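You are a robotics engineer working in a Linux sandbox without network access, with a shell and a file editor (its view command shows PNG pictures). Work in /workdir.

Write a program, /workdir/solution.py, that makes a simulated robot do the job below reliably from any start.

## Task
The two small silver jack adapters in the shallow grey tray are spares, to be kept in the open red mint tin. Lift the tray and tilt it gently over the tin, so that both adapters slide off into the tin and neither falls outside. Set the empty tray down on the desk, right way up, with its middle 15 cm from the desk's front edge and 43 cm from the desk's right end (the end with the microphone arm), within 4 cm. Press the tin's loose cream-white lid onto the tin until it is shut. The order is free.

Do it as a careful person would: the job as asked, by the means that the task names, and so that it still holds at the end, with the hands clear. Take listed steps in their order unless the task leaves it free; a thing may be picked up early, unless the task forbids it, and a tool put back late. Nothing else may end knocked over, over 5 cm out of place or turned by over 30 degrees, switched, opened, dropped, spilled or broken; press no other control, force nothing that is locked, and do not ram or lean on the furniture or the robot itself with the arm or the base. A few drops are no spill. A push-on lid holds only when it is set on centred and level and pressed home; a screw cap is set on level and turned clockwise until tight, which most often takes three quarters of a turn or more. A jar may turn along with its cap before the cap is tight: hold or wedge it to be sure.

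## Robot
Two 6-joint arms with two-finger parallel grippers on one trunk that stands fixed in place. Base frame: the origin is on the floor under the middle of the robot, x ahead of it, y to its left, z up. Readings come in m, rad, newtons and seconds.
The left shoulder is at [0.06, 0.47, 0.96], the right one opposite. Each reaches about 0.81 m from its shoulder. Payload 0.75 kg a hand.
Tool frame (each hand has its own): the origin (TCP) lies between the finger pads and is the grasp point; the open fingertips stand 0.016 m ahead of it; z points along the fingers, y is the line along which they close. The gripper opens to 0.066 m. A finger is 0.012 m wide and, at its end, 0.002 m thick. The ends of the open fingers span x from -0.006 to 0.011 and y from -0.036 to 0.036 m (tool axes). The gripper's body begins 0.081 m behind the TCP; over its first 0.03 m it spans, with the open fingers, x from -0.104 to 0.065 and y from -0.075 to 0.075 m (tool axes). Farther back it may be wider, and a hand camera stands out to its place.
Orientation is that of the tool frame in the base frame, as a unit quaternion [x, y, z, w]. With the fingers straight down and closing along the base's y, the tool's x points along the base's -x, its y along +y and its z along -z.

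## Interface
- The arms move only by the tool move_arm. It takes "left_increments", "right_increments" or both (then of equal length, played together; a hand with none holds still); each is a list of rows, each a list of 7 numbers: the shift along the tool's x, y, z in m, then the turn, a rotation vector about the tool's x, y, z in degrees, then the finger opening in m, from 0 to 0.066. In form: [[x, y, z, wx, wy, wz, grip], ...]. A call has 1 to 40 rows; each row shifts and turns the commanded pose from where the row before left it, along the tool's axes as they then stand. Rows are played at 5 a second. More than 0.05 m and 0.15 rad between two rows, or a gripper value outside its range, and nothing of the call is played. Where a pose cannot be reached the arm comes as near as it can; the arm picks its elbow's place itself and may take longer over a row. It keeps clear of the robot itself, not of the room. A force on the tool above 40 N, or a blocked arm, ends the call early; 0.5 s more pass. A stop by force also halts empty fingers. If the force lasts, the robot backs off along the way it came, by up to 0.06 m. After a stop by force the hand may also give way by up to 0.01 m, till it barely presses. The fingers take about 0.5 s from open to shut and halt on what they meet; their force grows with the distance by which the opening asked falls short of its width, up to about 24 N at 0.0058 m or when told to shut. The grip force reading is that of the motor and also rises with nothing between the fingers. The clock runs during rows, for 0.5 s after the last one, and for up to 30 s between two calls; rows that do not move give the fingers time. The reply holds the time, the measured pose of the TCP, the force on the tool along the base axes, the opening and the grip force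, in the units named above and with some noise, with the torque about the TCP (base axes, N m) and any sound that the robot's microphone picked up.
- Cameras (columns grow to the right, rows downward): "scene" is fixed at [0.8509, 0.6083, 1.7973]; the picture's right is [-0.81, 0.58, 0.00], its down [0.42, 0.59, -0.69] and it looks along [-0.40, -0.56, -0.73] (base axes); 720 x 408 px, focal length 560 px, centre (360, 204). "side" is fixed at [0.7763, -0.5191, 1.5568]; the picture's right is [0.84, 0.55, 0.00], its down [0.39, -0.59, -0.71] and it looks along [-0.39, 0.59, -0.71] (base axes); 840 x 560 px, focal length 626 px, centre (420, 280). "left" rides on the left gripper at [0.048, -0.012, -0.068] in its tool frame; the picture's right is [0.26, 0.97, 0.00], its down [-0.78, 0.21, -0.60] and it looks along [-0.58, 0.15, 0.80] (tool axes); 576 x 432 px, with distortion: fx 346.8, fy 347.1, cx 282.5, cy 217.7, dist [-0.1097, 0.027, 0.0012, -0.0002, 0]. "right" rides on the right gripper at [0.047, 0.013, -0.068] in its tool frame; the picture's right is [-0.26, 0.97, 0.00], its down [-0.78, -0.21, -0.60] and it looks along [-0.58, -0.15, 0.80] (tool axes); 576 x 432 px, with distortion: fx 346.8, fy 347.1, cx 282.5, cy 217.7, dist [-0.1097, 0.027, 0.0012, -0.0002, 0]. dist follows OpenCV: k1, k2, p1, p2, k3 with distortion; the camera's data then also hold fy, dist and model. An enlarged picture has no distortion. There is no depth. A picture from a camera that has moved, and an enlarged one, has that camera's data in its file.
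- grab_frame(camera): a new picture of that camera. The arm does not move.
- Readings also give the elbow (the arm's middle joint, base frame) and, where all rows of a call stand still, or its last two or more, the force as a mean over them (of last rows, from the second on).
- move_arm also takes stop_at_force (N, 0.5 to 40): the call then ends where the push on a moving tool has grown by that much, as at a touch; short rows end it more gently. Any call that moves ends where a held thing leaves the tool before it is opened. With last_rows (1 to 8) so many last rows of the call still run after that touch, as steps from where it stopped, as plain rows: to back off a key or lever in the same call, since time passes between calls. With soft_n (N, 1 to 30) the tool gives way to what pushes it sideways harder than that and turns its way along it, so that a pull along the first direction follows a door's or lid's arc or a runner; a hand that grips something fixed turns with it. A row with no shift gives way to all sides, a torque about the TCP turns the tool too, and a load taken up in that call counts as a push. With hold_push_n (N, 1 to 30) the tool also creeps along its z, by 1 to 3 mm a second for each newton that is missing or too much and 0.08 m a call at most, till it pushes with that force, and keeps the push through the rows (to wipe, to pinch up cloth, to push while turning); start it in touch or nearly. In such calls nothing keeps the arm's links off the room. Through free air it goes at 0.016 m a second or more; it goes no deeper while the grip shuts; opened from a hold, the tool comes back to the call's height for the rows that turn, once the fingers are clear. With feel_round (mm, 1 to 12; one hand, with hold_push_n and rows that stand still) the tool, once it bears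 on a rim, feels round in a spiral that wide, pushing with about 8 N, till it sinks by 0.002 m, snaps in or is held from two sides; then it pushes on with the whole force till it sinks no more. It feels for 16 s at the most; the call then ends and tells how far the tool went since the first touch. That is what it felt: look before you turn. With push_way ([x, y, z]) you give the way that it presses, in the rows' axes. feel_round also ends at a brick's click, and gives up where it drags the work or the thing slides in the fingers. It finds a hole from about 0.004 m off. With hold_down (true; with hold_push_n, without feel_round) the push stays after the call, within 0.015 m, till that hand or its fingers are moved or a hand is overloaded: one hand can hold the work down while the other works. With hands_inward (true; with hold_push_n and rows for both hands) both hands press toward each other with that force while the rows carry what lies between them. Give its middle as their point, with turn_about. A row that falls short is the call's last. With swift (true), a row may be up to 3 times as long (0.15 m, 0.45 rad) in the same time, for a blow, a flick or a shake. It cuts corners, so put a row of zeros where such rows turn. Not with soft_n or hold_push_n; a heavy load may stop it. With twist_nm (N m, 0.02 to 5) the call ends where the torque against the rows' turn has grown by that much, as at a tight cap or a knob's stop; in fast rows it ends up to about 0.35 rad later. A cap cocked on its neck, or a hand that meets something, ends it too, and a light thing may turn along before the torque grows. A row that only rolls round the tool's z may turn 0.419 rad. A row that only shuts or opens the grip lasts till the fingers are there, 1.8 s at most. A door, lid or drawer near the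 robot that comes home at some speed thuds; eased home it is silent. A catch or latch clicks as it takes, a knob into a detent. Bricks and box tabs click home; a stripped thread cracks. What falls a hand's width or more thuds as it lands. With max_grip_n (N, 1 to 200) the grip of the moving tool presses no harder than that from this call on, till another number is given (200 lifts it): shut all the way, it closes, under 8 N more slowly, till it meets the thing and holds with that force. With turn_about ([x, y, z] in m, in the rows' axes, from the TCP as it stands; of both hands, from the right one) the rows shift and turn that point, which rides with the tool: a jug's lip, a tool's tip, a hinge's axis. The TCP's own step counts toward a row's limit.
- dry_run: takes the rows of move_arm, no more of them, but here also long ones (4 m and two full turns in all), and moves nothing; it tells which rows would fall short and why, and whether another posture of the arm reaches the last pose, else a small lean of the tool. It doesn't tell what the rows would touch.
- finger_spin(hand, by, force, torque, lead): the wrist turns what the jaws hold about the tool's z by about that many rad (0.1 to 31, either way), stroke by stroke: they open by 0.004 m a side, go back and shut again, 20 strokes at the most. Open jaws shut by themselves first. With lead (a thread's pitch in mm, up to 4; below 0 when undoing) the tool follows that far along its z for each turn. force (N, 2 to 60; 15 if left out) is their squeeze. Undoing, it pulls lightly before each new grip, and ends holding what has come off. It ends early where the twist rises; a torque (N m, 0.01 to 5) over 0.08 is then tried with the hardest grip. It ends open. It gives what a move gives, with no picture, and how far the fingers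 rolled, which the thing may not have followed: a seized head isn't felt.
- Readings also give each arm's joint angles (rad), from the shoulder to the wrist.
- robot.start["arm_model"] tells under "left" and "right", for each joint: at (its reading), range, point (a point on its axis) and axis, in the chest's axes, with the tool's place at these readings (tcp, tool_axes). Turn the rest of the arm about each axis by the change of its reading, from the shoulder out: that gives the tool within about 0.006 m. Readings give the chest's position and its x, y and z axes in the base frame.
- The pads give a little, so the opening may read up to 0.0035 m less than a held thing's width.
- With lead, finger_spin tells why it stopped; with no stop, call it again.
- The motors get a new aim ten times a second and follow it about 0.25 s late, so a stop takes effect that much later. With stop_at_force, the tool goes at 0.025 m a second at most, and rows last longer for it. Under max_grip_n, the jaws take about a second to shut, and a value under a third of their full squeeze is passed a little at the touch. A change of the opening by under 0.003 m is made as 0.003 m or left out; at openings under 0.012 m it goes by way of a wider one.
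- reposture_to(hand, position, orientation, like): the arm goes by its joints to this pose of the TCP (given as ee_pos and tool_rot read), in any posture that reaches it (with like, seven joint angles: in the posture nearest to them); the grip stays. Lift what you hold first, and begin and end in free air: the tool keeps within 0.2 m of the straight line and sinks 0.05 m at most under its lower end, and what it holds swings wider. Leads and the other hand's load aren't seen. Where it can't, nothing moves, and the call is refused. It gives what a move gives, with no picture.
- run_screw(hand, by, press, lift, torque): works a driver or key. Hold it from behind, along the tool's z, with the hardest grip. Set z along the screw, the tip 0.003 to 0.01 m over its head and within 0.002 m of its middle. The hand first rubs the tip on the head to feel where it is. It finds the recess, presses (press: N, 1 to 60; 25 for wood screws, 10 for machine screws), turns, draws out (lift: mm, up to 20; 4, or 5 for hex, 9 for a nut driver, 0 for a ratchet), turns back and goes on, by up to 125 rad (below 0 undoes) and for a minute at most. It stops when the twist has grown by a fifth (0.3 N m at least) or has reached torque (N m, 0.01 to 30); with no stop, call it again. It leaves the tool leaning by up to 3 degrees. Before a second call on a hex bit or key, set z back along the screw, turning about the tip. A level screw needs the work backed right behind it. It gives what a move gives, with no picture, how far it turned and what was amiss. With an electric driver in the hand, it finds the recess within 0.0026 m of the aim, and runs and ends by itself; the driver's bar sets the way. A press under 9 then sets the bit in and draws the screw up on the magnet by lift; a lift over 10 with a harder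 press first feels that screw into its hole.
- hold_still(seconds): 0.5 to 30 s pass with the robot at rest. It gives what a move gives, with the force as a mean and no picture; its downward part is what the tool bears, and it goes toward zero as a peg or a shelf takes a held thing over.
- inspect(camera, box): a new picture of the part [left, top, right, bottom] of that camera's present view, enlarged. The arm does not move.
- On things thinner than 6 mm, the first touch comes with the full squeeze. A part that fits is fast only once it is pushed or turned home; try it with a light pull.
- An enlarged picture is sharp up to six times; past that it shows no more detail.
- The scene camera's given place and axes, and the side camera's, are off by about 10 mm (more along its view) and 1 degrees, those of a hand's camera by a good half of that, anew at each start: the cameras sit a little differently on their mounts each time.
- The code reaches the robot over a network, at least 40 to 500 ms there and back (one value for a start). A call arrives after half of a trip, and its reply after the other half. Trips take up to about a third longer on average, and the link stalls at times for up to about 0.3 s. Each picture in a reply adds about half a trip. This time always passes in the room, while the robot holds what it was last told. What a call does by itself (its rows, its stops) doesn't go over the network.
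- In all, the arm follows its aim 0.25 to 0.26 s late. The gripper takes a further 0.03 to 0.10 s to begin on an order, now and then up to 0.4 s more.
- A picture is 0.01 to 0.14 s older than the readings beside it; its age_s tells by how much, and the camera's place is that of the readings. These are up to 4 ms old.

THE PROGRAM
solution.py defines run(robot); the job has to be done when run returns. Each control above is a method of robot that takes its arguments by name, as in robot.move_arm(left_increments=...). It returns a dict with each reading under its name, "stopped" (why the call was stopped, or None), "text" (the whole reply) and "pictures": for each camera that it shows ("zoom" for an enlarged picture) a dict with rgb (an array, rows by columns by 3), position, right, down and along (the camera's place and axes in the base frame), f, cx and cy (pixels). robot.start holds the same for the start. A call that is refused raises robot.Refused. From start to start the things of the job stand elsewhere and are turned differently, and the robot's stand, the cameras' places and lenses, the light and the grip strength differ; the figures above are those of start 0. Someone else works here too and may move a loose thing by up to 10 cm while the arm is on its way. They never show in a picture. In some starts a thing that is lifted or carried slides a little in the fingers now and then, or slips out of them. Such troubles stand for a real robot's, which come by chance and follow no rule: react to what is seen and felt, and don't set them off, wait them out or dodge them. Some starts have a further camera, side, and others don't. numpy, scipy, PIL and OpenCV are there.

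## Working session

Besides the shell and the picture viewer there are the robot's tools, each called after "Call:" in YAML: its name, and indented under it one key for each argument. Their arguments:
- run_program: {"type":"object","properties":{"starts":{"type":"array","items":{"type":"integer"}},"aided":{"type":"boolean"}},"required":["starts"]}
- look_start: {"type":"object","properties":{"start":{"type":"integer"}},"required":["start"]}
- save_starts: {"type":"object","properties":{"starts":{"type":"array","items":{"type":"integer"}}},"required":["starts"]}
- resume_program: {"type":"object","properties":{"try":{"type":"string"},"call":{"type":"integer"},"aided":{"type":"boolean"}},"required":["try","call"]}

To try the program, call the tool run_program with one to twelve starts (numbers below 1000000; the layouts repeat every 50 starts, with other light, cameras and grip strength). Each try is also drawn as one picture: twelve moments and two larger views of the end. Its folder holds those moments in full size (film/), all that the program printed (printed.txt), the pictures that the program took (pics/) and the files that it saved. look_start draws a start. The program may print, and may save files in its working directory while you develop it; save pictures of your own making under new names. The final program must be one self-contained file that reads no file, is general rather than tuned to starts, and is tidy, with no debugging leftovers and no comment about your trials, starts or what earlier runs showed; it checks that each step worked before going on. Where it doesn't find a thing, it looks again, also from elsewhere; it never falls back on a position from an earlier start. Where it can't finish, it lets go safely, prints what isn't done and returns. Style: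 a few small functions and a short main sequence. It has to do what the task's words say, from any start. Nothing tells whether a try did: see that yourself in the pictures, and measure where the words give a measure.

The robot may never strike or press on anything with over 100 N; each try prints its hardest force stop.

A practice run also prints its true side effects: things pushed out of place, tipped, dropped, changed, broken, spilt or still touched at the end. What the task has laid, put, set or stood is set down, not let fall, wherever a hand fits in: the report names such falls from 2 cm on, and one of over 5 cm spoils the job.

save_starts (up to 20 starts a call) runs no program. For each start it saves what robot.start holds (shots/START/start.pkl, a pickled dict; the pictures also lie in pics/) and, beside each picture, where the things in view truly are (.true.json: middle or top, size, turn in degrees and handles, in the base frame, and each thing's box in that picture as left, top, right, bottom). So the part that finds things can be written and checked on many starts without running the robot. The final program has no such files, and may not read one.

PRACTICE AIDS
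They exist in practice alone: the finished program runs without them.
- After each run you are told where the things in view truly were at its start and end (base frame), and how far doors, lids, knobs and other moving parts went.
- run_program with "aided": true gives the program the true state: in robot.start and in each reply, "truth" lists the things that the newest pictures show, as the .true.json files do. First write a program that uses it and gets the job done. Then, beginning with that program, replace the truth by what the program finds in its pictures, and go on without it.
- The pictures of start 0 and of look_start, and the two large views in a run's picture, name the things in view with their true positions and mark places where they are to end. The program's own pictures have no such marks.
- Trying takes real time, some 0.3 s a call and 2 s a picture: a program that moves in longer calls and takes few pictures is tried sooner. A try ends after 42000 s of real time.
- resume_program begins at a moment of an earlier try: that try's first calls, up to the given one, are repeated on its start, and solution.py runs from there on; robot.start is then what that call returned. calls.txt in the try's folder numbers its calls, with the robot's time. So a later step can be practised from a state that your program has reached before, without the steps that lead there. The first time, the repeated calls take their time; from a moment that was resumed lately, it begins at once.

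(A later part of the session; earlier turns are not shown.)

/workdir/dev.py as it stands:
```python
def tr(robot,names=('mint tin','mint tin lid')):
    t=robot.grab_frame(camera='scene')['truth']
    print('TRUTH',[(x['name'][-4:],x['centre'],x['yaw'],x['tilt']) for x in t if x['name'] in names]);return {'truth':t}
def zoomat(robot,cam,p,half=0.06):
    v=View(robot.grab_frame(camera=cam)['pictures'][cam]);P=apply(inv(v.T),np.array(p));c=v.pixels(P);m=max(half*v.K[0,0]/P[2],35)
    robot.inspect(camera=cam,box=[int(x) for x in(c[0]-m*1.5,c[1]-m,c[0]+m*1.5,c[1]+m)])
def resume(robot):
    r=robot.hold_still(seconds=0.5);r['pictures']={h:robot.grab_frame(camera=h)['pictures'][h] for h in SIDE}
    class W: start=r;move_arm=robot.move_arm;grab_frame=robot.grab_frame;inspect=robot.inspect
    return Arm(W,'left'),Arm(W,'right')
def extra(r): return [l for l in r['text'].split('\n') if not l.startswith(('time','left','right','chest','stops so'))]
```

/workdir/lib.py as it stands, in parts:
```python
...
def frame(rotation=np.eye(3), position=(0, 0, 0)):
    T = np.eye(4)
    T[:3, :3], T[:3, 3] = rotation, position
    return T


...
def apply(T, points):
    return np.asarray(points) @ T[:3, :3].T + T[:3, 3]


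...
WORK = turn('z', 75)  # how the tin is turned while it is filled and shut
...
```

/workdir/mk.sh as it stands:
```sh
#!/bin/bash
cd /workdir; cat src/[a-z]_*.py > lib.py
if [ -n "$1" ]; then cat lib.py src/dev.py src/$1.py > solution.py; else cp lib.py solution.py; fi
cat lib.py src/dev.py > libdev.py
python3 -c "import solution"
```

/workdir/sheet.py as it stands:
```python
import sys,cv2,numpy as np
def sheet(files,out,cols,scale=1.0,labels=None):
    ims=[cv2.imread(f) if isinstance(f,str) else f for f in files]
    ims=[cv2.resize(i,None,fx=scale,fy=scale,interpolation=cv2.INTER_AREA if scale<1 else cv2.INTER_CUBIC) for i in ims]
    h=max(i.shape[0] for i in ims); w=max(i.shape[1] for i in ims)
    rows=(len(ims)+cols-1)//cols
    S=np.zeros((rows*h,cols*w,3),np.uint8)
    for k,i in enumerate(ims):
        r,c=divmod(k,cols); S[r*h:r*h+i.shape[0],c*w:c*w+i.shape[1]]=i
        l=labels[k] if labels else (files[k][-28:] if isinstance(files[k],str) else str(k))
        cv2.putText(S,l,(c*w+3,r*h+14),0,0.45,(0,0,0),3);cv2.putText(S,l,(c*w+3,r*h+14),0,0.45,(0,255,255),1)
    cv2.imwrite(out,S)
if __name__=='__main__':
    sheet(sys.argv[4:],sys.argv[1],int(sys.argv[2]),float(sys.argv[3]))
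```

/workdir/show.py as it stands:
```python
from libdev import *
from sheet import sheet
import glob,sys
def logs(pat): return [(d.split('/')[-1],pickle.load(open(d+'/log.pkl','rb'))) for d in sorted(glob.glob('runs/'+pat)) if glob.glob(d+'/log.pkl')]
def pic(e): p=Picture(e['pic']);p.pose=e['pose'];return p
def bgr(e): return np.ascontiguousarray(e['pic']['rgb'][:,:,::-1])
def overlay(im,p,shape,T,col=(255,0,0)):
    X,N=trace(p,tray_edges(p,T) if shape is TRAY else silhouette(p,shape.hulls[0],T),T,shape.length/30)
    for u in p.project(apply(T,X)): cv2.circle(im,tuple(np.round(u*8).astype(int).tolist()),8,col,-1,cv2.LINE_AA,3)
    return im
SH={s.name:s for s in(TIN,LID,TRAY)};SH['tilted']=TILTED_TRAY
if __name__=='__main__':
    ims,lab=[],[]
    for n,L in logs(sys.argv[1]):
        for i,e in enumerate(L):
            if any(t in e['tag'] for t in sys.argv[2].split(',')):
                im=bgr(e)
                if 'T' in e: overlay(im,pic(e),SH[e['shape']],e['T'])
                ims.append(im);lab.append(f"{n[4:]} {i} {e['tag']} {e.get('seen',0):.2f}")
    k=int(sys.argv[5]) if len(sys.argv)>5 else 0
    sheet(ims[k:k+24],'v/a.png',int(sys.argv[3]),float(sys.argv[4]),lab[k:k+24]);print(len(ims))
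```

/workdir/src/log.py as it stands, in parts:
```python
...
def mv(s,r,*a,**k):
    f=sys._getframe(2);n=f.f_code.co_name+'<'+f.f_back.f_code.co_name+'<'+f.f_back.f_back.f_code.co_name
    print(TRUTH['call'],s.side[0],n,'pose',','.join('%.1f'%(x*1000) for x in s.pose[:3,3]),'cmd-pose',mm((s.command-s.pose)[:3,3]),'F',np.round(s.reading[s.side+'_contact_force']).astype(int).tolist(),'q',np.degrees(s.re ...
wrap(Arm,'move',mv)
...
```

View /workdir/runs/019_start18/film.png

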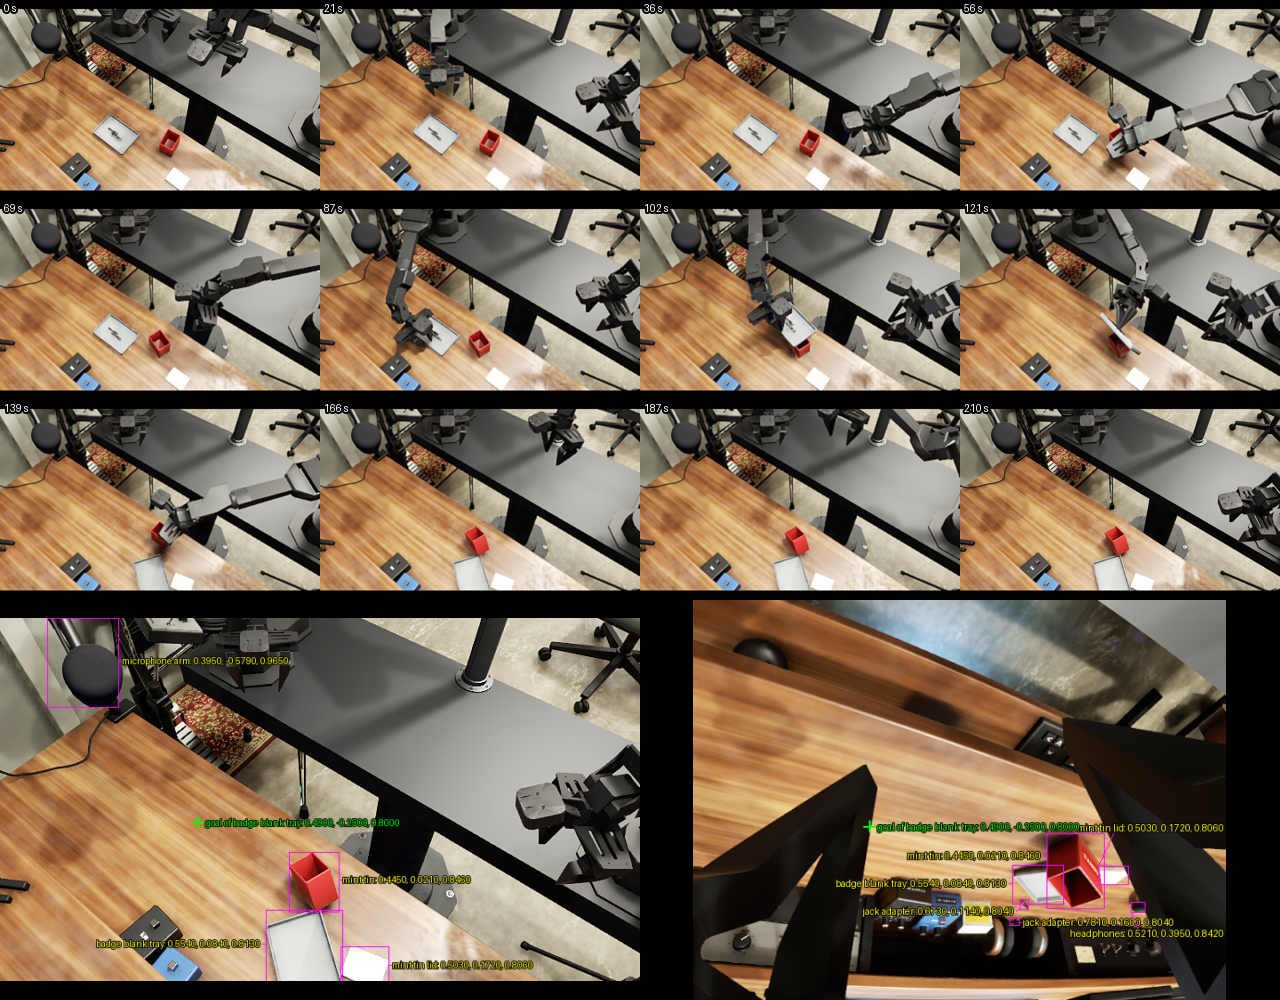

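```bash
cd /workdir; cat pick.py; python3 pick.py 'runs/019_start18' 16,17,19,21,22,23 3 0.75; awk '$1>=64 && $1<=99' runs/019_start18/moves.txt | sed 's/cmd-pose/d/; s/ pose//' | cut -c1-210
```

```text
from show import *
L=logs(sys.argv[1])[0][1];ims=[];lab=[]
for i in map(int,sys.argv[2].split(',')):
    e=L[i];im=bgr(e)
    if 'T' in e: overlay(im,pic(e),SH[e['shape']],e['T'])
    ims.append(im);lab.append(f"{i} {e['tag']} {e.get('seen',0):.2f}")
sheet(ims,'v/a.png',int(sys.argv[3]),float(sys.argv[4]),lab)
64 r nudge<sink<touch_down 551.9,-128.1,824.4 d -3,-8,-17 F [-6, -1, 8] q [26, 50, 0, 62, 32, 58, -77] lag [-0.2, 1.3, 0.3, -1.5, 0.4, 0.0] w 0.0296
65 r touch_down<g<take 551.8,-128.2,824.7 d 2,-3,-7 F [-17, -8, 6] q [26, 50, 0, 62, 32, 58, -77] lag [-0.1, 0.6, -0.1, -0.5, -0.5, -0.2] w 0.0302
66 r set_fingers<grip<g 552.3,-128.0,824.9 d 1,-3,-7 F [-14, -6, 7] q [26, 50, 0, 62, 32, 58, -78] lag [-0.1, 0.6, -0.1, -0.7, -0.3, 0.2] w 0.0023
67 l tilt_tray<pour<attempt 335.6,254.1,1053.7 d 5,-2,-1 F [-9, 4, -4] q [28, -17, 0, 114, 21, 61, -59] lag [-0.1, 1.1, -1.0, 0.4, 0.1, 0.1] w 0.0658
70 r nudge<settle<lift 550.6,-129.7,844.1 d 6,1,27 F [16, 9, -9] q [26, 49, 0, 60, 31, 62, -75] lag [-0.1, -2.7, 0.2, -0.3, -0.6, -0.0] w 0.0023
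71 r nudge<settle<lift 552.8,-127.2,852.5 d 5,0,27 F [18, 10, -7] q [26, 48, 0, 60, 32, 61, -76] lag [-0.1, -3.0, 0.7, -0.1, -0.8, 0.0] w 0.0023
72 r lift<tilt_tray<pour 553.0,-127.4,853.4 d 5,1,27 F [18, 10, -7] q [26, 48, 0, 60, 32, 61, -76] lag [-0.0, -2.9, 0.6, -0.2, -0.8, 0.1] w 0.0023
73 r tilt_tray<pour<attempt 474.9,-26.9,928.4 d 1,2,-1 F [-19, -17, -4] q [41, 37, 0, 65, 21, 55, -43] lag [0.2, 0.3, -0.4, -0.3, -0.3, 0.2] w 0.0021
74 r nudge<tilt_tray<pour 496.5,-0.1,961.7 d -2,-0,26 F [19, 23, -1] q [50, 35, 0, 66, -15, 41, -26] lag [0.2, -2.6, 0.6, -0.6, -0.5, 0.6] w 0.0021
75 r nudge<settle<tilt_tray 495.5,-0.1,971.9 d -1,-1,24 F [20, 22, -1] q [50, 34, 0, 66, -16, 41, -25] lag [-0.0, -2.5, 0.7, -0.2, -0.7, -0.1] w 0.0021
76 r tilt_tray<pour<attempt 495.2,-0.2,971.9 d -1,-1,24 F [17, 19, -1] q [50, 34, 0, 66, -16, 41, -25] lag [-0.1, -2.5, 0.6, 0.1, -0.7, -0.2] w 0.0021
80 r nudge<tilt_tray<pour 482.4,36.9,997.0 d 1,2,0 F [-15, -25, -7] q [56, 38, 0, 56, -28, 47, -14] lag [0.2, 0.5, -0.6, -0.6, -0.1, 0.6] w 0.0021
81 r nudge<settle<tilt_tray 484.2,37.7,1000.6 d 0,3,0 F [-9, -18, -4] q [56, 38, 0, 56, -29, 47, -14] lag [0.2, 0.2, -0.2, -0.6, -0.6, 0.4] w 0.0021
82 r tilt_tray<pour<attempt 484.4,37.9,1000.9 d 0,2,0 F [-8, -15, -2] q [56, 38, 0, 56, -29, 47, -14] lag [0.1, 0.2, -0.1, -0.3, -0.6, 0.4] w 0.0021
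86 r nudge<tilt_tray<pour 477.6,44.2,998.9 d -2,-4,27 F [11, 18, -4] q [60, 37, 0, 64, -53, 42, 1] lag [0.1, -2.9, 1.1, -1.2, -0.4, 1.1] w 0.0021
87 r nudge<settle<tilt_tray 477.9,40.0,1008.8 d -2,-6,26 F [14, 24, -3] q [60, 36, 0, 65, -55, 42, 2] lag [-0.0, -3.0, 1.3, -1.0, -0.2, 1.0] w 0.0021
88 r tilt_tray<pour<attempt 477.9,39.7,1008.9 d -2,-6,26 F [14, 23, -3] q [60, 36, 0, 65, -55, 42, 2] lag [-0.0, -2.9, 1.2, -0.8, -0.2, 0.9] w 0.0021
92 r nudge<tilt_tray<pour 456.1,42.9,1003.5 d -1,-3,24 F [12, 23, -6] q [64, 35, 0, 72, -74, 45, 19] lag [0.1, -2.4, 0.7, -1.0, 0.0, 0.8] w 0.0021
93 r tilt_tray<pour<attempt 456.1,42.3,1002.9 d -1,-3,25 F [13, 23, -5] q [64, 35, 0, 72, -75, 45, 19] lag [0.1, -2.4, 0.4, -0.6, 0.1, 0.3] w 0.0021
98 l park<<lambda><clear 240.0,297.6,1020.7 d 0,2,-1 F [9, -6, 2] q [44, -27, 0, 124, -1, 72, 5] lag [0.3, 0.0, 0.1, 0.1, 0.4, 0.6] w 0.0658
99 r park<<lambda><clear 220.4,-276.9,971.0 d -0,-3,-1 F [8, 12, 0] q [53, -28, 0, 135, -3, 58, 14] lag [-0.1, -0.1, 0.2, -0.4, 0.5, 0.1] w 0.0658Traceback (most recent call last):
  File "/workdir/pick.py", line 2, in <module>
    L=logs(sys.argv[1])[0][1];ims=[];lab=[]
      ~~~~~~~~~~~~~~~~~^^^
IndexError: list index out of range
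```

View /workdir/v/a.png

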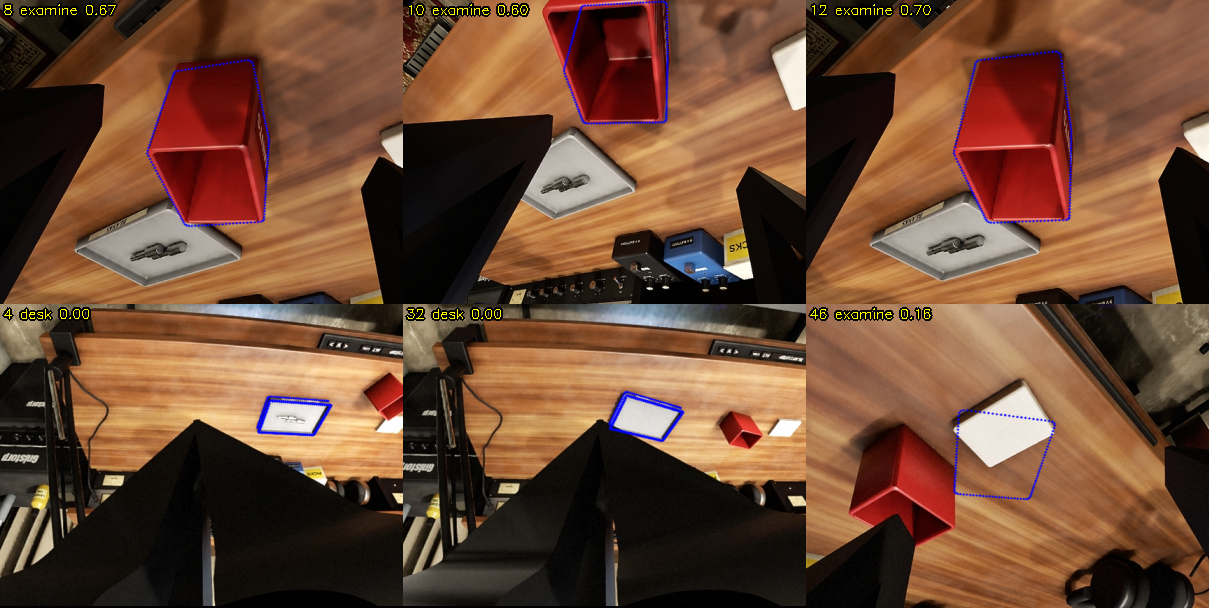

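```bash
cd /workdir; for s in 20; do echo "--- $s"; cut -c1-170 runs/019_start$s/trace.txt | sed -n '10,45p'; done; for s in 36 12 6; do echo "--- $s"; grep POUR runs/019_start$s/trace.txt | cut -c1-120; done
```

```text
--- 20
27 #9 examine lid 0.94 403,199,795/-0,-0,90 G 6,-2,-5 E 3,-1,-5/-0
27 ==== STEP survey True [('tin', '358,68,800', -51), ('lid', '400,200,800', -90)]
30 #10 examine tin 0.91 361,64,795/-0,0,-51 G -5,3,-5 E 4,-4,-5/-0
32 #11 take tin 0.08 354,77,787/-0,0,-52 G -7,13,-8 E -49,-36,-13/-0
32 take TROUBLE the tin is not seen where it should be
38 #12 examine tin 0.84 410,109,793/-0,1,127 G -5,3,-7 E 6,-3,-7/-1
41 #13 examine tin 0.90 409,109,795/-1,0,-52 G -8,3,-5 E 5,-4,-5/-0
43 #14 take tin 0.90 407,110,794/-0,1,-52 G -2,1,-0 E 3,-3,-6/0
46 grip left 0.0489
46 took tin left lean 10 to 445,60,800/0,0,-105
56 touch left 0,-1,-1 7
62 #15 examine tin 0.87 452,58,795/1,0,-105 G -8,10,-5 E 5,-4,-5/-1
66 #16 examine tray 0.69 402,-92,785/2,3,91 G 1,-6,-15 E 3,-12,-15/1
68 #17 take tray 0.50 393,-82,796/3,2,92 G -9,10,11 E -6,-1,-4/2
75 touch right 0,0,1 6
76 grip right 0.0024
76 took tray right lean 30 to 451,59,930/-120,0,75
79 #18 tilt_tray tin 0.97 452,50,795/-1,1,75 G -3,7,-5 E 6,-11,-5/-1
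87 #19 tilt_tray tin 0.71 452,51,796/-1,0,76 G -0,1,1 E 4,-10,-4/-0
88 #20 tilt_tray tilted 0.67 489,8,894/-34,0,72 G 17,-29,-26 E 17,-39,-22/-4
89 POUR 30 36 tin 447,62 lip -8,18 gap 17 ad ['-28,10,96', '-2,4,103']
93 #21 tilt_tray tin 0.92 452,50,795/-1,1,75 G 1,-2,-2 E 5,-11,-5/-1
94 #22 tilt_tray tilted 0.57 488,49,928/-48,2,76 G -1,5,2 E 17,-35,-21/-4
95 POUR 45 48 tin 447,62 lip 28,24 gap 42 ad ['6,16,123', '32,11,130']
96 move TROUBLE the right arm stopped: stopped in row 6 (right hand): the held thing left the tool; the commanded pose is now the measured one
101 #23 examine tin 0.86 439,39,794/-1,0,77 G -7,10,-6 E 5,-4,-6/1
105 #24 examine tray 0.09 446,-125,794/-1,2,67 G 38,-3,-6 E -90,-177,-26/-5
108 #25 search tray 0.39 598,27,782/-5,-6,87 G 14,1,-18 E 61,-26,-38/15
111 #26 search tray 0.35 631,53,757/-3,-7,86 G 56,24,-43 E 94,-0,-64/14
114 #27 search tray 0.37 581,17,803/-3,-1,77 G -15,-3,3 E 44,-35,-17/5
114 take TROUBLE the tray is not found
118 #28 examine tin 0.85 439,39,794/-1,-0,77 G -6,6,-6 E 5,-4,-6/1
122 #29 examine tray 0.09 443,-126,794/-1,1,66 G 37,-4,-6 E -93,-178,-26/-6
125 #30 search tray 0.37 599,27,783/-5,-6,87 G 15,1,-17 E 62,-26,-37/15
128 #31 search tray 0.32 624,49,762/-2,-7,85 G 47,20,-38 E 88,-4,-58/13
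131 #32 search tray 0.37 567,19,813/-2,-1,77 G -29,-1,13 E 30,-33,-7/5
--- 36
91 POUR 30 28 tin 452,68 lip -16,7 gap 17 ad ['-34,1,100', '-5,-6,102']
96 POUR 45 45 tin 452,68 lip 4,4 gap 17 ad ['-13,-2,99', '16,-9,102']
102 POUR 60 60 tin 452,68 lip -0,-14 gap 18 ad ['-18,-19,100', '11,-26,105']
107 POUR 72 73 tin 452,68 lip 1,-14 gap 7 ad ['-18,-18,87', '12,-22,93']
114 POUR 82 84 tin 452,68 lip 5,-12 gap 7 ad ['-14,-16,85', '15,-18,91']
118 POUR 90 92 tin 452,68 lip 4,-12 gap 7 ad ['-14,-16,84', '16,-18,91']
121 POUR 98 99 tin 446,60 lip 12,-17 gap 7 ad ['-6,-19,84', '3,5,8']
127 POUR 106 107 tin 446,60 lip 13,-18 gap 10 ad ['-7,-19,88', '3,5,8']
130 POUR 113 114 tin 446,60 lip 12,-20 gap 8 ad ['3,-10,8', '4,7,8']
133 POUR 120 122 tin 446,60 lip 14,-19 gap 10 ad ['3,-10,8', '4,7,8']
--- 12
79 POUR 30 26 tin 448,72 lip -10,19 gap 19 ad ['-24,12,99', '1,3,104']
86 POUR 45 44 tin 448,72 lip 4,10 gap 18 ad ['-10,3,99', '15,-4,106']
91 POUR 60 61 tin 448,72 lip 1,-15 gap 18 ad ['-13,-21,99', '11,-27,106']
99 POUR 72 76 tin 448,72 lip 0,-17 gap 15 ad ['-15,-21,94', '12,-26,101']
104 POUR 82 85 tin 448,72 lip 3,-14 gap 5 ad ['-14,-18,83', '15,-21,90']
109 POUR 90 92 tin 448,72 lip 4,-12 gap 9 ad ['-11,-16,86', '17,-15,93']
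114 POUR 98 100 tin 448,72 lip 2,-13 gap 9 ad ['-14,-16,87', '15,-14,93']
117 POUR 106 107 tin 445,69 lip 5,-16 gap 7 ad ['-11,-19,85', '-0,9,8']
120 POUR 113 115 tin 446,69 lip 5,-16 gap 9 ad ['7,-3,8', '-1,17,8']
124 POUR 120 122 tin 446,69 lip 5,-18 gap 16 ad ['7,-3,8', '-1,17,8']
--- 6
93 POUR 30 34 tin 441,-11 lip -10,17 gap 30 ad ['-30,10,112', '0,4,116']
98 POUR 45 45 tin 441,-11 lip 11,10 gap 24 ad ['-8,3,105', '22,-2,110']
104 POUR 60 60 tin 441,-11 lip 6,-11 gap 15 ad ['-14,-17,97', '16,-22,102']
109 POUR 72 71 tin 441,-11 lip 4,-10 gap 7 ad ['-16,-16,87', '13,-20,93']
114 POUR 82 82 tin 441,-11 lip 7,-10 gap 3 ad ['-13,-15,81', '17,-18,88']
117 POUR 90 91 tin 441,-11 lip 6,-12 gap 4 ad ['-14,-16,81', '3,17,8']
120 POUR 98 98 tin 441,-11 lip 5,-11 gap 5 ad ['-14,-15,82', '3,17,8']
124 POUR 106 106 tin 441,-11 lip 8,-10 gap 2 ad ['-12,-12,80', '3,17,8']
127 POUR 113 113 tin 441,-11 lip 6,-12 gap 2 ad ['3,-15,8', '3,17,8']
130 POUR 120 120 tin 441,-11 lip 6,-10 gap 0 ad ['3,-15,8', '3,17,8']
```

```bash
cd /workdir; cat show.py; python3 pick.py '019_start18' 14,16,17,19,21,23 3 0.75 && cp v/a.png v/b.png;  python3 pick.py '019_start20' 16,17,19,20,21,22 3 0.75
```

```text
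from libdev import *
from sheet import sheet
import glob,sys
def logs(pat): return [(d.split('/')[-1],pickle.load(open(d+'/log.pkl','rb'))) for d in sorted(glob.glob('runs/'+pat)) if glob.glob(d+'/log.pkl')]
def pic(e): p=Picture(e['pic']);p.pose=e['pose'];return p
def bgr(e): return np.ascontiguousarray(e['pic']['rgb'][:,:,::-1])
def overlay(im,p,shape,T,col=(255,0,0)):
    X,N=trace(p,tray_edges(p,T) if shape is TRAY else silhouette(p,shape.hulls[0],T),T,shape.length/30)
    for u in p.project(apply(T,X)): cv2.circle(im,tuple(np.round(u*8).astype(int).tolist()),8,col,-1,cv2.LINE_AA,3)
    return im
SH={s.name:s for s in(TIN,LID,TRAY)};SH['tilted']=TILTED_TRAY
if __name__=='__main__':
    ims,lab=[],[]
    for n,L in logs(sys.argv[1]):
        for i,e in enumerate(L):
            if any(t in e['tag'] for t in sys.argv[2].split(',')):
                im=bgr(e)
                if 'T' in e: overlay(im,pic(e),SH[e['shape']],e['T'])
                ims.append(im);lab.append(f"{n[4:]} {i} {e['tag']} {e.get('seen',0):.2f}")
    k=int(sys.argv[5]) if len(sys.argv)>5 else 0
    sheet(ims[k:k+24],'v/a.png',int(sys.argv[3]),float(sys.argv[4]),lab[k:k+24]);print(len(ims))
```

View /workdir/v/b.png

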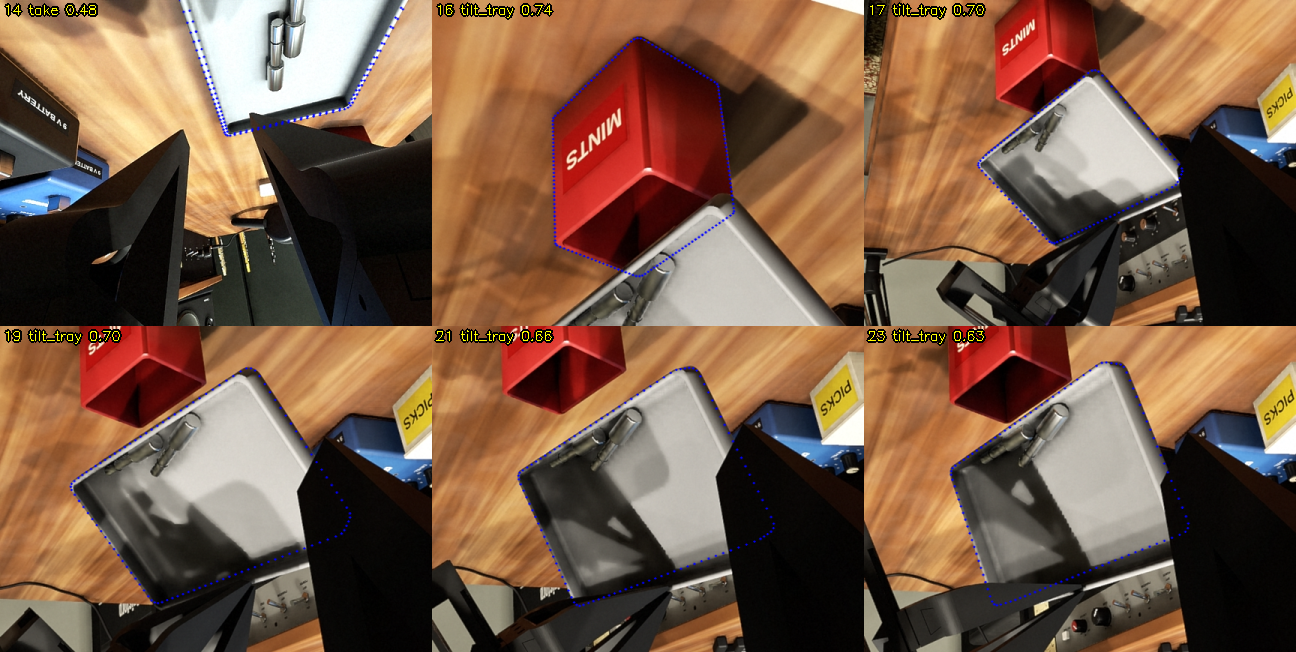

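View /workdir/v/a.png

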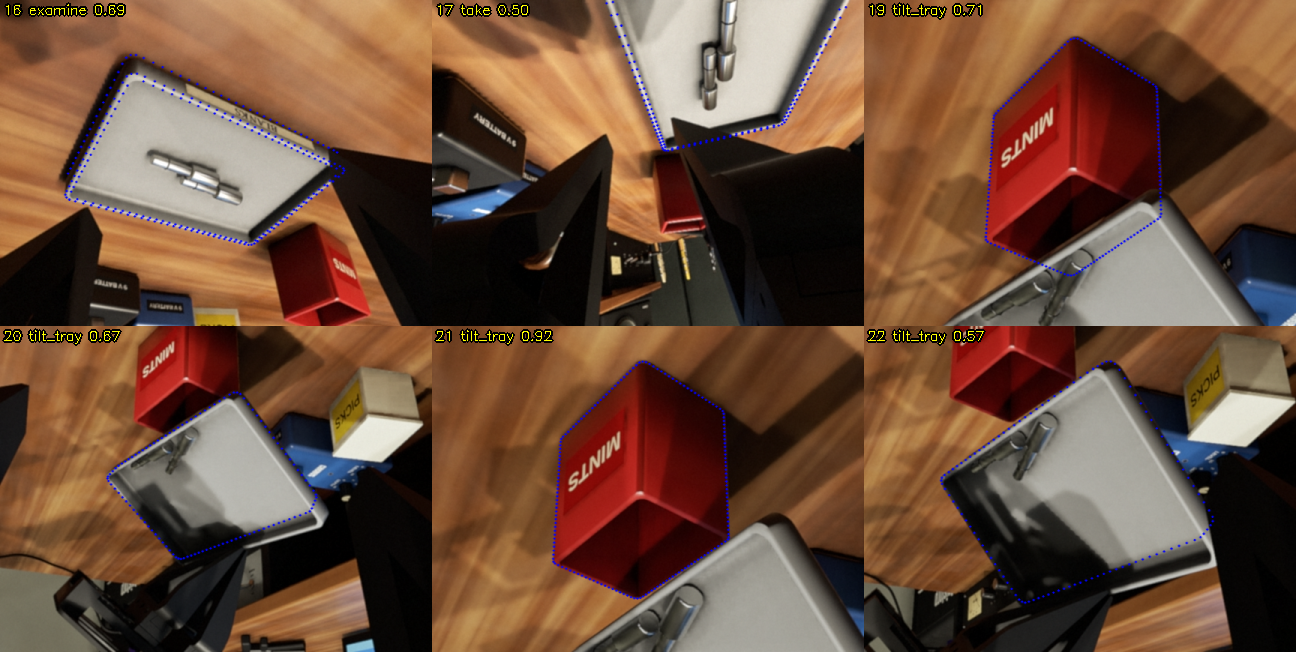

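```bash
cd /workdir; sed -n '66p;70p;73p;93,98p' runs/019_start18/calls.txt; echo; sed -n '76p;80p;83p;92,97p' runs/019_start20/calls.txt; awk '$1>=75 && $1<=97' runs/019_start20/moves.txt | sed 's/cmd-pose/d/; s/ pose//' | cut -c1-190; ls runs/019_start20/film; python3 - <<'E'
import pickle
for s in (18,20,36,12,6):
    L=pickle.load(open(f'runs/019_start{s}/log.pkl','rb'))
    print(s,[(k,v['size']) for k,v in L[-1]['truth'].items() if k in('badge blank tray','mint tin','mint tin lid','jack adapter')])
print(L[-1]['truth']['badge blank tray'])
E
```

```text
66 90.8 s move_arm
70 96.0 s move_arm
73 102.2 s move_arm
93 120.2 s move_arm
94 120.3 s inspect
95 120.7 s inspect
96 121.0 s grab_frame
97 123.9 s move_arm
98 126.3 s move_arm

76 101.6 s move_arm
80 107.0 s move_arm
83 113.3 s move_arm
92 123.4 s move_arm
93 123.6 s inspect
94 124.0 s inspect
95 124.3 s grab_frame
96 126.6 s move_arm
97 129.1 s move_arm
75 r touch_down<g<take 443.8,-84.7,820.7 d -1,-4,-6 F [0, 1, 6] q [36, 39, 0, 83, 34, 48, -75] lag [0.0, 0.4, 0.2, -1.2, -0.1, 0.3] w 0.0303
76 r set_fingers<grip<g 443.8,-85.0,821.0 d -1,-4,-7 F [-6, -2, 5] q [36, 39, 0, 83, 33, 48, -75] lag [-0.0, 0.5, 0.2, -0.9, -0.1, 0.4] w 0.0024
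77 l tilt_tray<pour<attempt 356.3,274.9,1046.3 d 5,-2,0 F [-12, 4, -7] q [22, -14, 0, 113, 23, 62, -67] lag [0.0, 0.8, -0.8, 0.1, -0.3, 0.2] w 0.066
80 r nudge<settle<lift 442.7,-88.1,843.2 d 5,4,22 F [-2, -1, -11] q [36, 37, 0, 81, 31, 52, -72] lag [0.0, -2.4, 0.1, 0.2, -0.8, -0.1] w 0.0024
81 r nudge<settle<lift 445.6,-83.9,852.0 d 3,2,18 F [16, 12, -6] q [36, 36, 0, 81, 32, 51, -72] lag [0.0, -2.3, 0.7, 0.1, -0.8, 0.0] w 0.0024
82 r lift<tilt_tray<pour 445.6,-83.8,852.2 d 3,2,18 F [16, 11, -6] q [36, 36, 0, 81, 32, 51, -72] lag [0.0, -2.3, 0.7, 0.1, -0.9, -0.0] w 0.0024
83 r tilt_tray<pour<attempt 479.8,1.2,919.5 d 0,2,2 F [-21, -21, -5] q [43, 43, 0, 55, 18, 57, -39] lag [0.2, -0.1, -0.2, -0.3, -0.4, 0.5] w 0.0024
84 r nudge<tilt_tray<pour 500.1,26.1,951.2 d -1,1,28 F [14, 16, -2] q [52, 41, 0, 56, -16, 45, -25] lag [0.2, -2.6, 0.5, -0.6, -0.9, 0.4] w 0.0024
85 r nudge<settle<tilt_tray 501.0,27.2,962.4 d -1,-0,27 F [16, 21, -1] q [52, 41, 0, 56, -16, 44, -25] lag [0.2, -2.6, 0.8, -1.0, -0.9, 0.6] w 0.0024
86 r tilt_tray<pour<attempt 501.0,27.3,962.8 d -1,-0,27 F [15, 20, -1] q [52, 40, 0, 57, -16, 44, -25] lag [0.2, -2.6, 0.7, -0.8, -0.7, 0.4] w 0.0024
90 r nudge<tilt_tray<pour 491.0,67.4,993.7 d -0,2,3 F [-16, -27, -8] q [57, 45, 0, 46, -28, 47, -23] lag [0.3, 0.2, -0.5, -1.1, -0.1, 0.9] w 0.0024
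91 r nudge<settle<tilt_tray 491.8,68.6,1000.5 d -2,1,25 F [4, 5, -4] q [57, 45, 0, 45, -28, 48, -23] lag [0.3, -2.1, 0.3, -0.7, -0.7, 0.8] w 0.0024
92 r tilt_tray<pour<attempt 491.6,68.7,1001.1 d -2,1,24 F [6, 8, -3] q [57, 45, 0, 45, -28, 48, -22] lag [0.2, -2.1, 0.4, -0.5, -0.9, 0.8] w 0.0024
97 l park<<lambda><clear 240.9,298.3,1021.3 d -1,2,-1 F [10, -7, 5] q [44, -27, 0, 124, -1, 73, 4] lag [0.1, -0.2, 0.4, 0.0, -0.0, 0.3] w 0.066
00_0s.png
01_14s.png
02_36s.png
03_48s.png
04_60s.png
05_78s.png
06_92s.png
07_113s.png
08_127s.png
09_143s.png
10_169s.png
11_186s.png
18 [('badge blank tray', [0.15, 0.1, 0.014]), ('mint tin', [0.065, 0.05, 0.07]), ('jack adapter', [0.046, 0.009, 0.01]), ('mint tin lid', [0.068, 0.053, 0.012])]
20 [('badge blank tray', [0.15, 0.1, 0.014]), ('mint tin', [0.065, 0.05, 0.07]), ('jack adapter', [0.046, 0.009, 0.01]), ('mint tin lid', [0.068, 0.053, 0.012])]
36 [('badge blank tray', [0.15, 0.1, 0.014]), ('mint tin', [0.065, 0.05, 0.07]), ('jack adapter', [0.046, 0.009, 0.01]), ('mint tin lid', [0.068, 0.053, 0.012])]
12 [('badge blank tray', [0.15, 0.1, 0.014]), ('mint tin', [0.065, 0.05, 0.07]), ('jack adapter', [0.046, 0.009, 0.01]), ('mint tin lid', [0.068, 0.053, 0.012])]
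6 [('badge blank tray', [0.15, 0.1, 0.014]), ('mint tin', [0.065, 0.05, 0.07]), ('jack adapter', [0.046, 0.009, 0.01]), ('mint tin lid', [0.068, 0.053, 0.012])]
{'name': 'badge blank tray', 'centre': [0.434, -0.291, 0.807], 'size': [0.15, 0.1, 0.014], 'yaw': -102.0, 'tilt': 0, 'foot_top_z': [0.8, 0.814]}
```

```bash
cd /workdir; cat > src/exp9.py <<'E'

def run(robot):
    def st(tag,r):
        P=frame(Rotation.from_quat(r['right_tool_rot']).as_matrix(),r['right_ee_pos'])
        t=[x for x in robot.grab_frame(camera='left')['truth'] if x['name']=='badge blank tray']
        print(tag,r['time_s'],'w',r['right_width'],'f',r['right_gripper_force'],r['stopped'],[( (apply(inv(P),x['centre'])*1000).round(1),x['tilt']) for x in t])
        return P
    r=robot.hold_still(seconds=1);P=st('start',r)
    r=robot.hold_still(seconds=8);st('held',r)
    axis=P[:3,:3].T@WORK[:3,0]
    for k in range(8):
        r=robot.move_arm(right_increments=[[0,0,0,*(-axis*1.5),0]]*4);st(k,r)
        if r['stopped']: print(r['text']);break
E
./mk.sh exp9
```

```text
(no output)
```

Call:
resume_program:
  try: "019_start18"
  call: 96
  aided: true

```text
start 18: the program ran to its end; ended at 136 s after 8 calls; force stops 0; side effects: blank tray was dropped, not set down; picture: runs/020_start18/film.png
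truly, at the start (base frame, m): badge blank tray middle [0.5, -0.13, 0.807], turned -90.0 degrees; mint tin middle [0.422, 0.06, 0.835], turned 8.0 degrees; jack adapter middle [0.5, -0.146, 0.809], turned -90.0 degrees; jack adapter middle [0.509, -0.121, 0.809], turned -90.0 degrees; studio desk top [0.52, 0.04, 0.8], turned -90.0 degrees; microphone boom middle [0.522, -0.286, 1.223], turned to 45.0 degrees (shut -5.0, open 45.0); mint tin lid middle [0.5, 0.15, 0.806], turned -90.0 degrees
truly, at the end (base frame, m): badge blank tray middle [0.575, -0.007, 0.807], turned -64.0 degrees; mint tin middle [0.428, -0.004, 0.835], turned -103.0 degrees; jack adapter middle [0.64, 0.34, 0.804], turned -10.0 degrees; jack adapter middle [0.571, 0.185, 0.804], turned -79.0 degrees; studio desk top [0.52, 0.04, 0.8], turned -90.0 degrees; mint tin lid middle [0.5, 0.151, 0.806], turned -89.0 degrees; headphones middle [0.521, 0.395, 0.842], turned -70.0 degrees; pick box lid middle [0.72, 0.015, 0.849], turned -78.0 degrees; chorus pedal footswitch middle [0.696, -0.067, 0.847], slid to -0.0 (shut 0.0, open 0.004); gate pedal footswitch middle [0.666, -0.142, 0.847], slid to -0.0 (shut 0.0, open 0.004); pick box middle [0.72, 0.015, 0.823], turned -78.0 degrees; chorus pedal middle [0.73, -0.065, 0.82], turned -86.0 degrees; right control key middle [0.367, 0.054, 0.678], slid to -0.0 (shut 0.0, open 0.002); right alt key middle [0.367, 0.084, 0.678], slid to -0.0 (shut 0.0, open 0.002); left arrow key middle [0.367, -0.002, 0.678], slid to -0.0 (shut 0.0, open 0.002); chorus pedal level knob middle [0.763, -0.048, 0.848], turned to 108.0 degrees (shut 0.0, open 270.0)
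truly, parts that move: microphone boom turns from -5 (shut) to 45 (open) degrees: 45 at the start, 45 to 45 on the way, 45 at the end; microphone arm turns from -20 (shut) to 80 (open) degrees: -20 at the start, -20 to -20 on the way, -20 at the end; function key slides from 0 (shut) to 2 (open) mm: -0 at the start, -0 to -0 on the way, -0 at the end; space bar slides from 0 (shut) to 2 (open) mm: -0 at the start, -0 to -0 on the way, -0 at the end; left alt key slides from 0 (shut) to 2 (open) mm: -0 at the start, -0 to -0 on the way, -0 at the end; left control key slides from 0 (shut) to 2 (open) mm: -0 at the start, -0 to -0 on the way, -0 at the end; right alt key slides from 0 (shut) to 2 (open) mm: -0 at the start, -0 to -0 on the way, -0 at the end; right control key slides from 0 (shut) to 2 (open) mm: -0 at the start, -0 to -0 on the way, -0 at the end
start 122.7 w 0.0021 f 33.0 None [(array([11.2, 45.5, 24.2]), 68)]
held 131.6 w 0.0021 f 33.3 None [(array([10.3, 44.7, 24.7]), 68)]
0 133.5 w 0.0021 f 33.4 None [(array([10. , 44.3, 24.5]), 74)]
1 135.5 w 0.0 f 25.3 stopped in row 4 (right hand): the held thing left the tool; the commanded pose is now the measured one [(array([119.6, 177.6, 142.2]), 0)]
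time_s: 135.5
left_ee_pos: [0.3379, 0.2533, 1.055]
left_tool_rot: [0.626, 0.736, -0.112, 0.231]
left_contact_force: [-3.1, 2.5, -3.6]
left_moment: [-0.15, -0.25, 0.05]
left_width: 0.0658
left_gripper_force: 0.1
left_joint angles: [0.487, -0.29, 0.0, 1.981, 0.36, 1.058, -1.038]
left_elbow: [0.0349, 0.4831, 1.2651]
right_ee_pos: [0.4566, 0.0403, 1.0302]
right_tool_rot: [0.561, -0.531, 0.325, -0.546]
right_contact_force: [-0.1, 0.1, -0.8]
right_moment: [0.01, -0.05, 0.11]
right_width: 0.0
right_gripper_force: 25.3
right_joint angles: [1.143, 0.609, 0.0, 1.312, -1.62, 0.848, 0.518]
right_elbow: [0.151, -0.2688, 1.172]
right joints allow a turn about the tool's z of: [2.443, -3.491]
chest position: [-0.0001, 0.0, 0.9602]
chest axes: [[1.0, 0.0, 0.0], [0.0, 1.0, 0.0], [0.0, 0.0, 1.0]]
stopped in row 4 (right hand): the held thing left the tool; the commanded pose is now the measured one
```

```bash
cd /workdir; cat > src/exp9.py <<'E'

def run(robot):
    def st(tag,r):
        P=frame(Rotation.from_quat(r['right_tool_rot']).as_matrix(),r['right_ee_pos'])
        t=[x for x in robot.grab_frame(camera='right')['truth'] if x['name']=='badge blank tray']
        print(tag,r['time_s'],'w',r['right_width'],'f',r['right_gripper_force'],r['stopped'],[( (apply(inv(P),x['centre'])*1000).round(1),x['tilt'],x['yaw']) for x in t])
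        return P
    r=robot.hold_still(seconds=1);P=st('start',r)
    axis=P[:3,:3].T@WORK[:3,0]
    for k in range(6):
        r=robot.move_arm(right_increments=[[0,0,0,*(axis*1.5),0]]*4);st(k,r)
        if r['stopped']: return
    for k in range(10):
        r=robot.move_arm(right_increments=[[0,0,0,*(-axis*1.5),0]]*4);st(k,r)
        if r['stopped']: return
E
./mk.sh exp9
```

```text
(no output)
```

Call:
resume_program:
  try: "019_start18"
  call: 96
  aided: true

```text
start 18: the program ran to its end; ended at 140 s after 22 calls; force stops 0; side effects: blank tray was dropped, not set down; picture: runs/021_start18/film.png
truly, at the start (base frame, m): badge blank tray middle [0.5, -0.13, 0.807], turned -90.0 degrees; mint tin middle [0.422, 0.06, 0.835], turned 8.0 degrees; jack adapter middle [0.5, -0.146, 0.809], turned -90.0 degrees; jack adapter middle [0.509, -0.121, 0.809], turned -90.0 degrees; studio desk top [0.52, 0.04, 0.8], turned -90.0 degrees; microphone boom middle [0.522, -0.286, 1.223], turned to 45.0 degrees (shut -5.0, open 45.0); mint tin lid middle [0.5, 0.15, 0.806], turned -90.0 degrees
truly, at the end (base frame, m): badge blank tray middle [0.576, 0.137, 0.815], turned -143.0 degrees; mint tin middle [0.431, 0.0, 0.835], turned -125.0 degrees; jack adapter middle [0.4, 0.034, 0.804], turned 94.0 degrees; jack adapter middle [0.648, 0.098, 0.804], turned -79.0 degrees; studio desk top [0.52, 0.04, 0.8], turned -90.0 degrees; mint tin lid middle [0.5, 0.15, 0.806], turned -90.0 degrees; headphones middle [0.521, 0.395, 0.842], turned -70.0 degrees; pick box lid middle [0.72, 0.015, 0.849], turned -78.0 degrees; chorus pedal footswitch middle [0.696, -0.067, 0.847], slid to -0.0 (shut 0.0, open 0.004); gate pedal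 footswitch middle [0.666, -0.142, 0.847], slid to -0.0 (shut 0.0, open 0.004); pick box middle [0.72, 0.015, 0.823], turned -78.0 degrees; right control key middle [0.367, 0.054, 0.678], slid to -0.0 (shut 0.0, open 0.002); right alt key middle [0.367, 0.084, 0.678], slid to -0.0 (shut 0.0, open 0.002); left arrow key middle [0.367, -0.002, 0.678], slid to -0.0 (shut 0.0, open 0.002); chorus pedal middle [0.73, -0.065, 0.82], turned -86.0 degrees; down arrow key middle [0.367, -0.022, 0.678], slid to -0.0 (shut 0.0, open 0.002)
truly, parts that move: microphone boom turns from -5 (shut) to 45 (open) degrees: 45 at the start, 45 to 45 on the way, 45 at the end; chorus pedal footswitch slides from 0 (shut) to 4 (open) mm: -0 at the start, -0 to -0 on the way, -0 at the end; gate pedal footswitch slides from 0 (shut) to 4 (open) mm: -0 at the start, -0 to -0 on the way, -0 at the end; right control key slides from 0 (shut) to 2 (open) mm: -0 at the start, -0 to -0 on the way, -0 at the end; right alt key slides from 0 (shut) to 2 (open) mm: -0 at the start, -0 to -0 on the way, -0 at the end; left arrow key slides from 0 (shut) to 2 (open) mm: -0 at the start, -0 to -0 on the way, -0 at the end; down arrow key slides from 0 (shut) to 2 (open) mm: -0 at the start, -0 to -0 on the way, -0 at the end; right arrow key slides from 0 (shut) to 2 (open) mm: -0 at the start, -0 to -0 on the way, -0 at the end
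start 122.7 w 0.0021 f 33.0 None [(array([10.8, 45.6, 24.4]), 68, -104.0)]
0 124.4 w 0.0021 f 33.0 None [(array([10.8, 45.6, 24.7]), 62, -105.0)]
1 126.0 w 0.0021 f 32.6 None [(array([11.7, 45.6, 24.3]), 56, -105.0)]
2 127.7 w 0.0021 f 32.9 None [(array([11.8, 46.3, 23.8]), 50, -105.0)]
3 129.4 w 0.0021 f 32.7 None [(array([13.2, 46.2, 25.1]), 45, -106.0)]
4 131.1 w 0.0021 f 33.0 None [(array([13.4, 47.1, 25.7]), 39, -106.0)]
5 132.7 w 0.0021 f 33.3 None [(array([14.2, 47.2, 25.6]), 34, -106.0)]
0 134.4 w 0.0021 f 32.8 None [(array([14.8, 47.8, 26.1]), 39, -106.0)]
1 136.1 w 0.0021 f 32.8 None [(array([13.4, 45.8, 25.6]), 45, -106.0)]
2 137.8 w 0.0021 f 33.0 None [(array([12.7, 46. , 25.3]), 51, -105.0)]
3 140.1 w 0.0 f 25.3 stopped in row 4 (right hand): the held thing left the tool; the commanded pose is now the measured one [(array([ -8.1,  97.4, 224.9]), 5, -143.0)]
```

```bash
cd /workdir; ls runs/021_start18/pics | head -30; python3 - <<'E'
import cv2,glob,numpy as np
from sheet import sheet
f=sorted(glob.glob('runs/021_start18/pics/*right*.png'))
ims=[cv2.imread(x) for x in (f[0],f[5],f[-2],f[-1])]
sheet(ims,'v/a.png',2,1.0,[x[-16:] for x in (f[0],f[5],f[-2],f[-1])])
E
```

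```text
116_left.json
116_left.png
118_right.json
118_right.png
120_right.json
120_right.png
122_right.json
122_right.png
125_right.json
125_right.png
127_right.json
127_right.png
129_right.json
129_right.png
131_right.json
131_right.png
133_right.json
133_right.png
136_right.json
136_right.png
138_right.json
138_right.png
140_right.json
140_right.png
```

View /workdir/v/a.png

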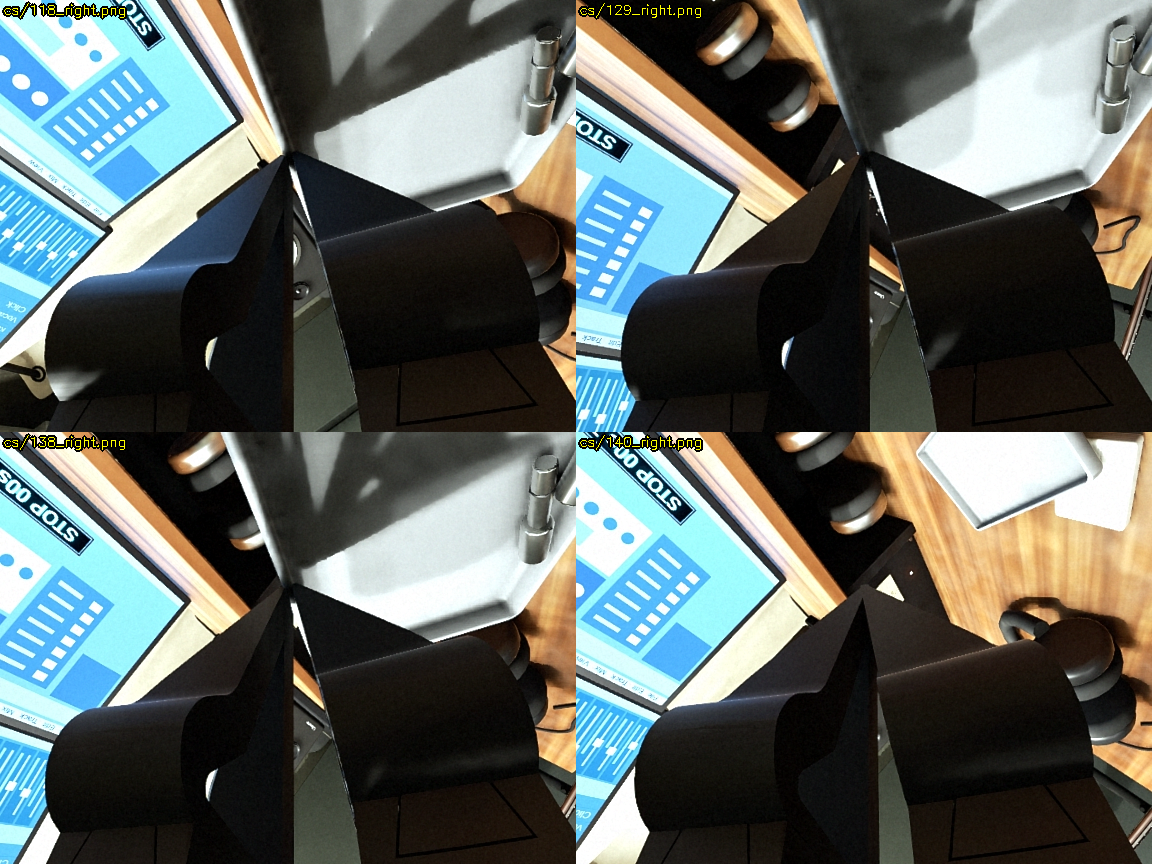

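```bash
cd /workdir; cat > src/exp9.py <<'E'

def run(robot):
    def st(tag,r):
        P=frame(Rotation.from_quat(r['right_tool_rot']).as_matrix(),r['right_ee_pos'])
        t=[x for x in robot.grab_frame(camera='right')['truth'] if x['name']=='badge blank tray']
        print(tag,r['time_s'],'w',r['right_width'],'f',r['right_gripper_force'],r['stopped'],[( (apply(inv(P),x['centre'])*1000).round(1),x['centre'][2],x['tilt'],x['yaw']) for x in t])
        return P
    r=robot.hold_still(seconds=1);P=st('start',r)
    up=P[:3,:3].T@[0,0,1];side=P[:3,:3].T@[0,1,0]
    r=robot.move_arm(right_increments=[[*(up*.012),0,0,0,0]]*5);st('lift',r)
    for k in range(12):
        r=robot.move_arm(right_increments=[[*(side*.012),0,0,0,0]]*4+[[*(-side*.012),0,0,0,0]]*4);st(k,r)
        if r['stopped']: return
E
./mk.sh exp9
```

```text
(no output)
```

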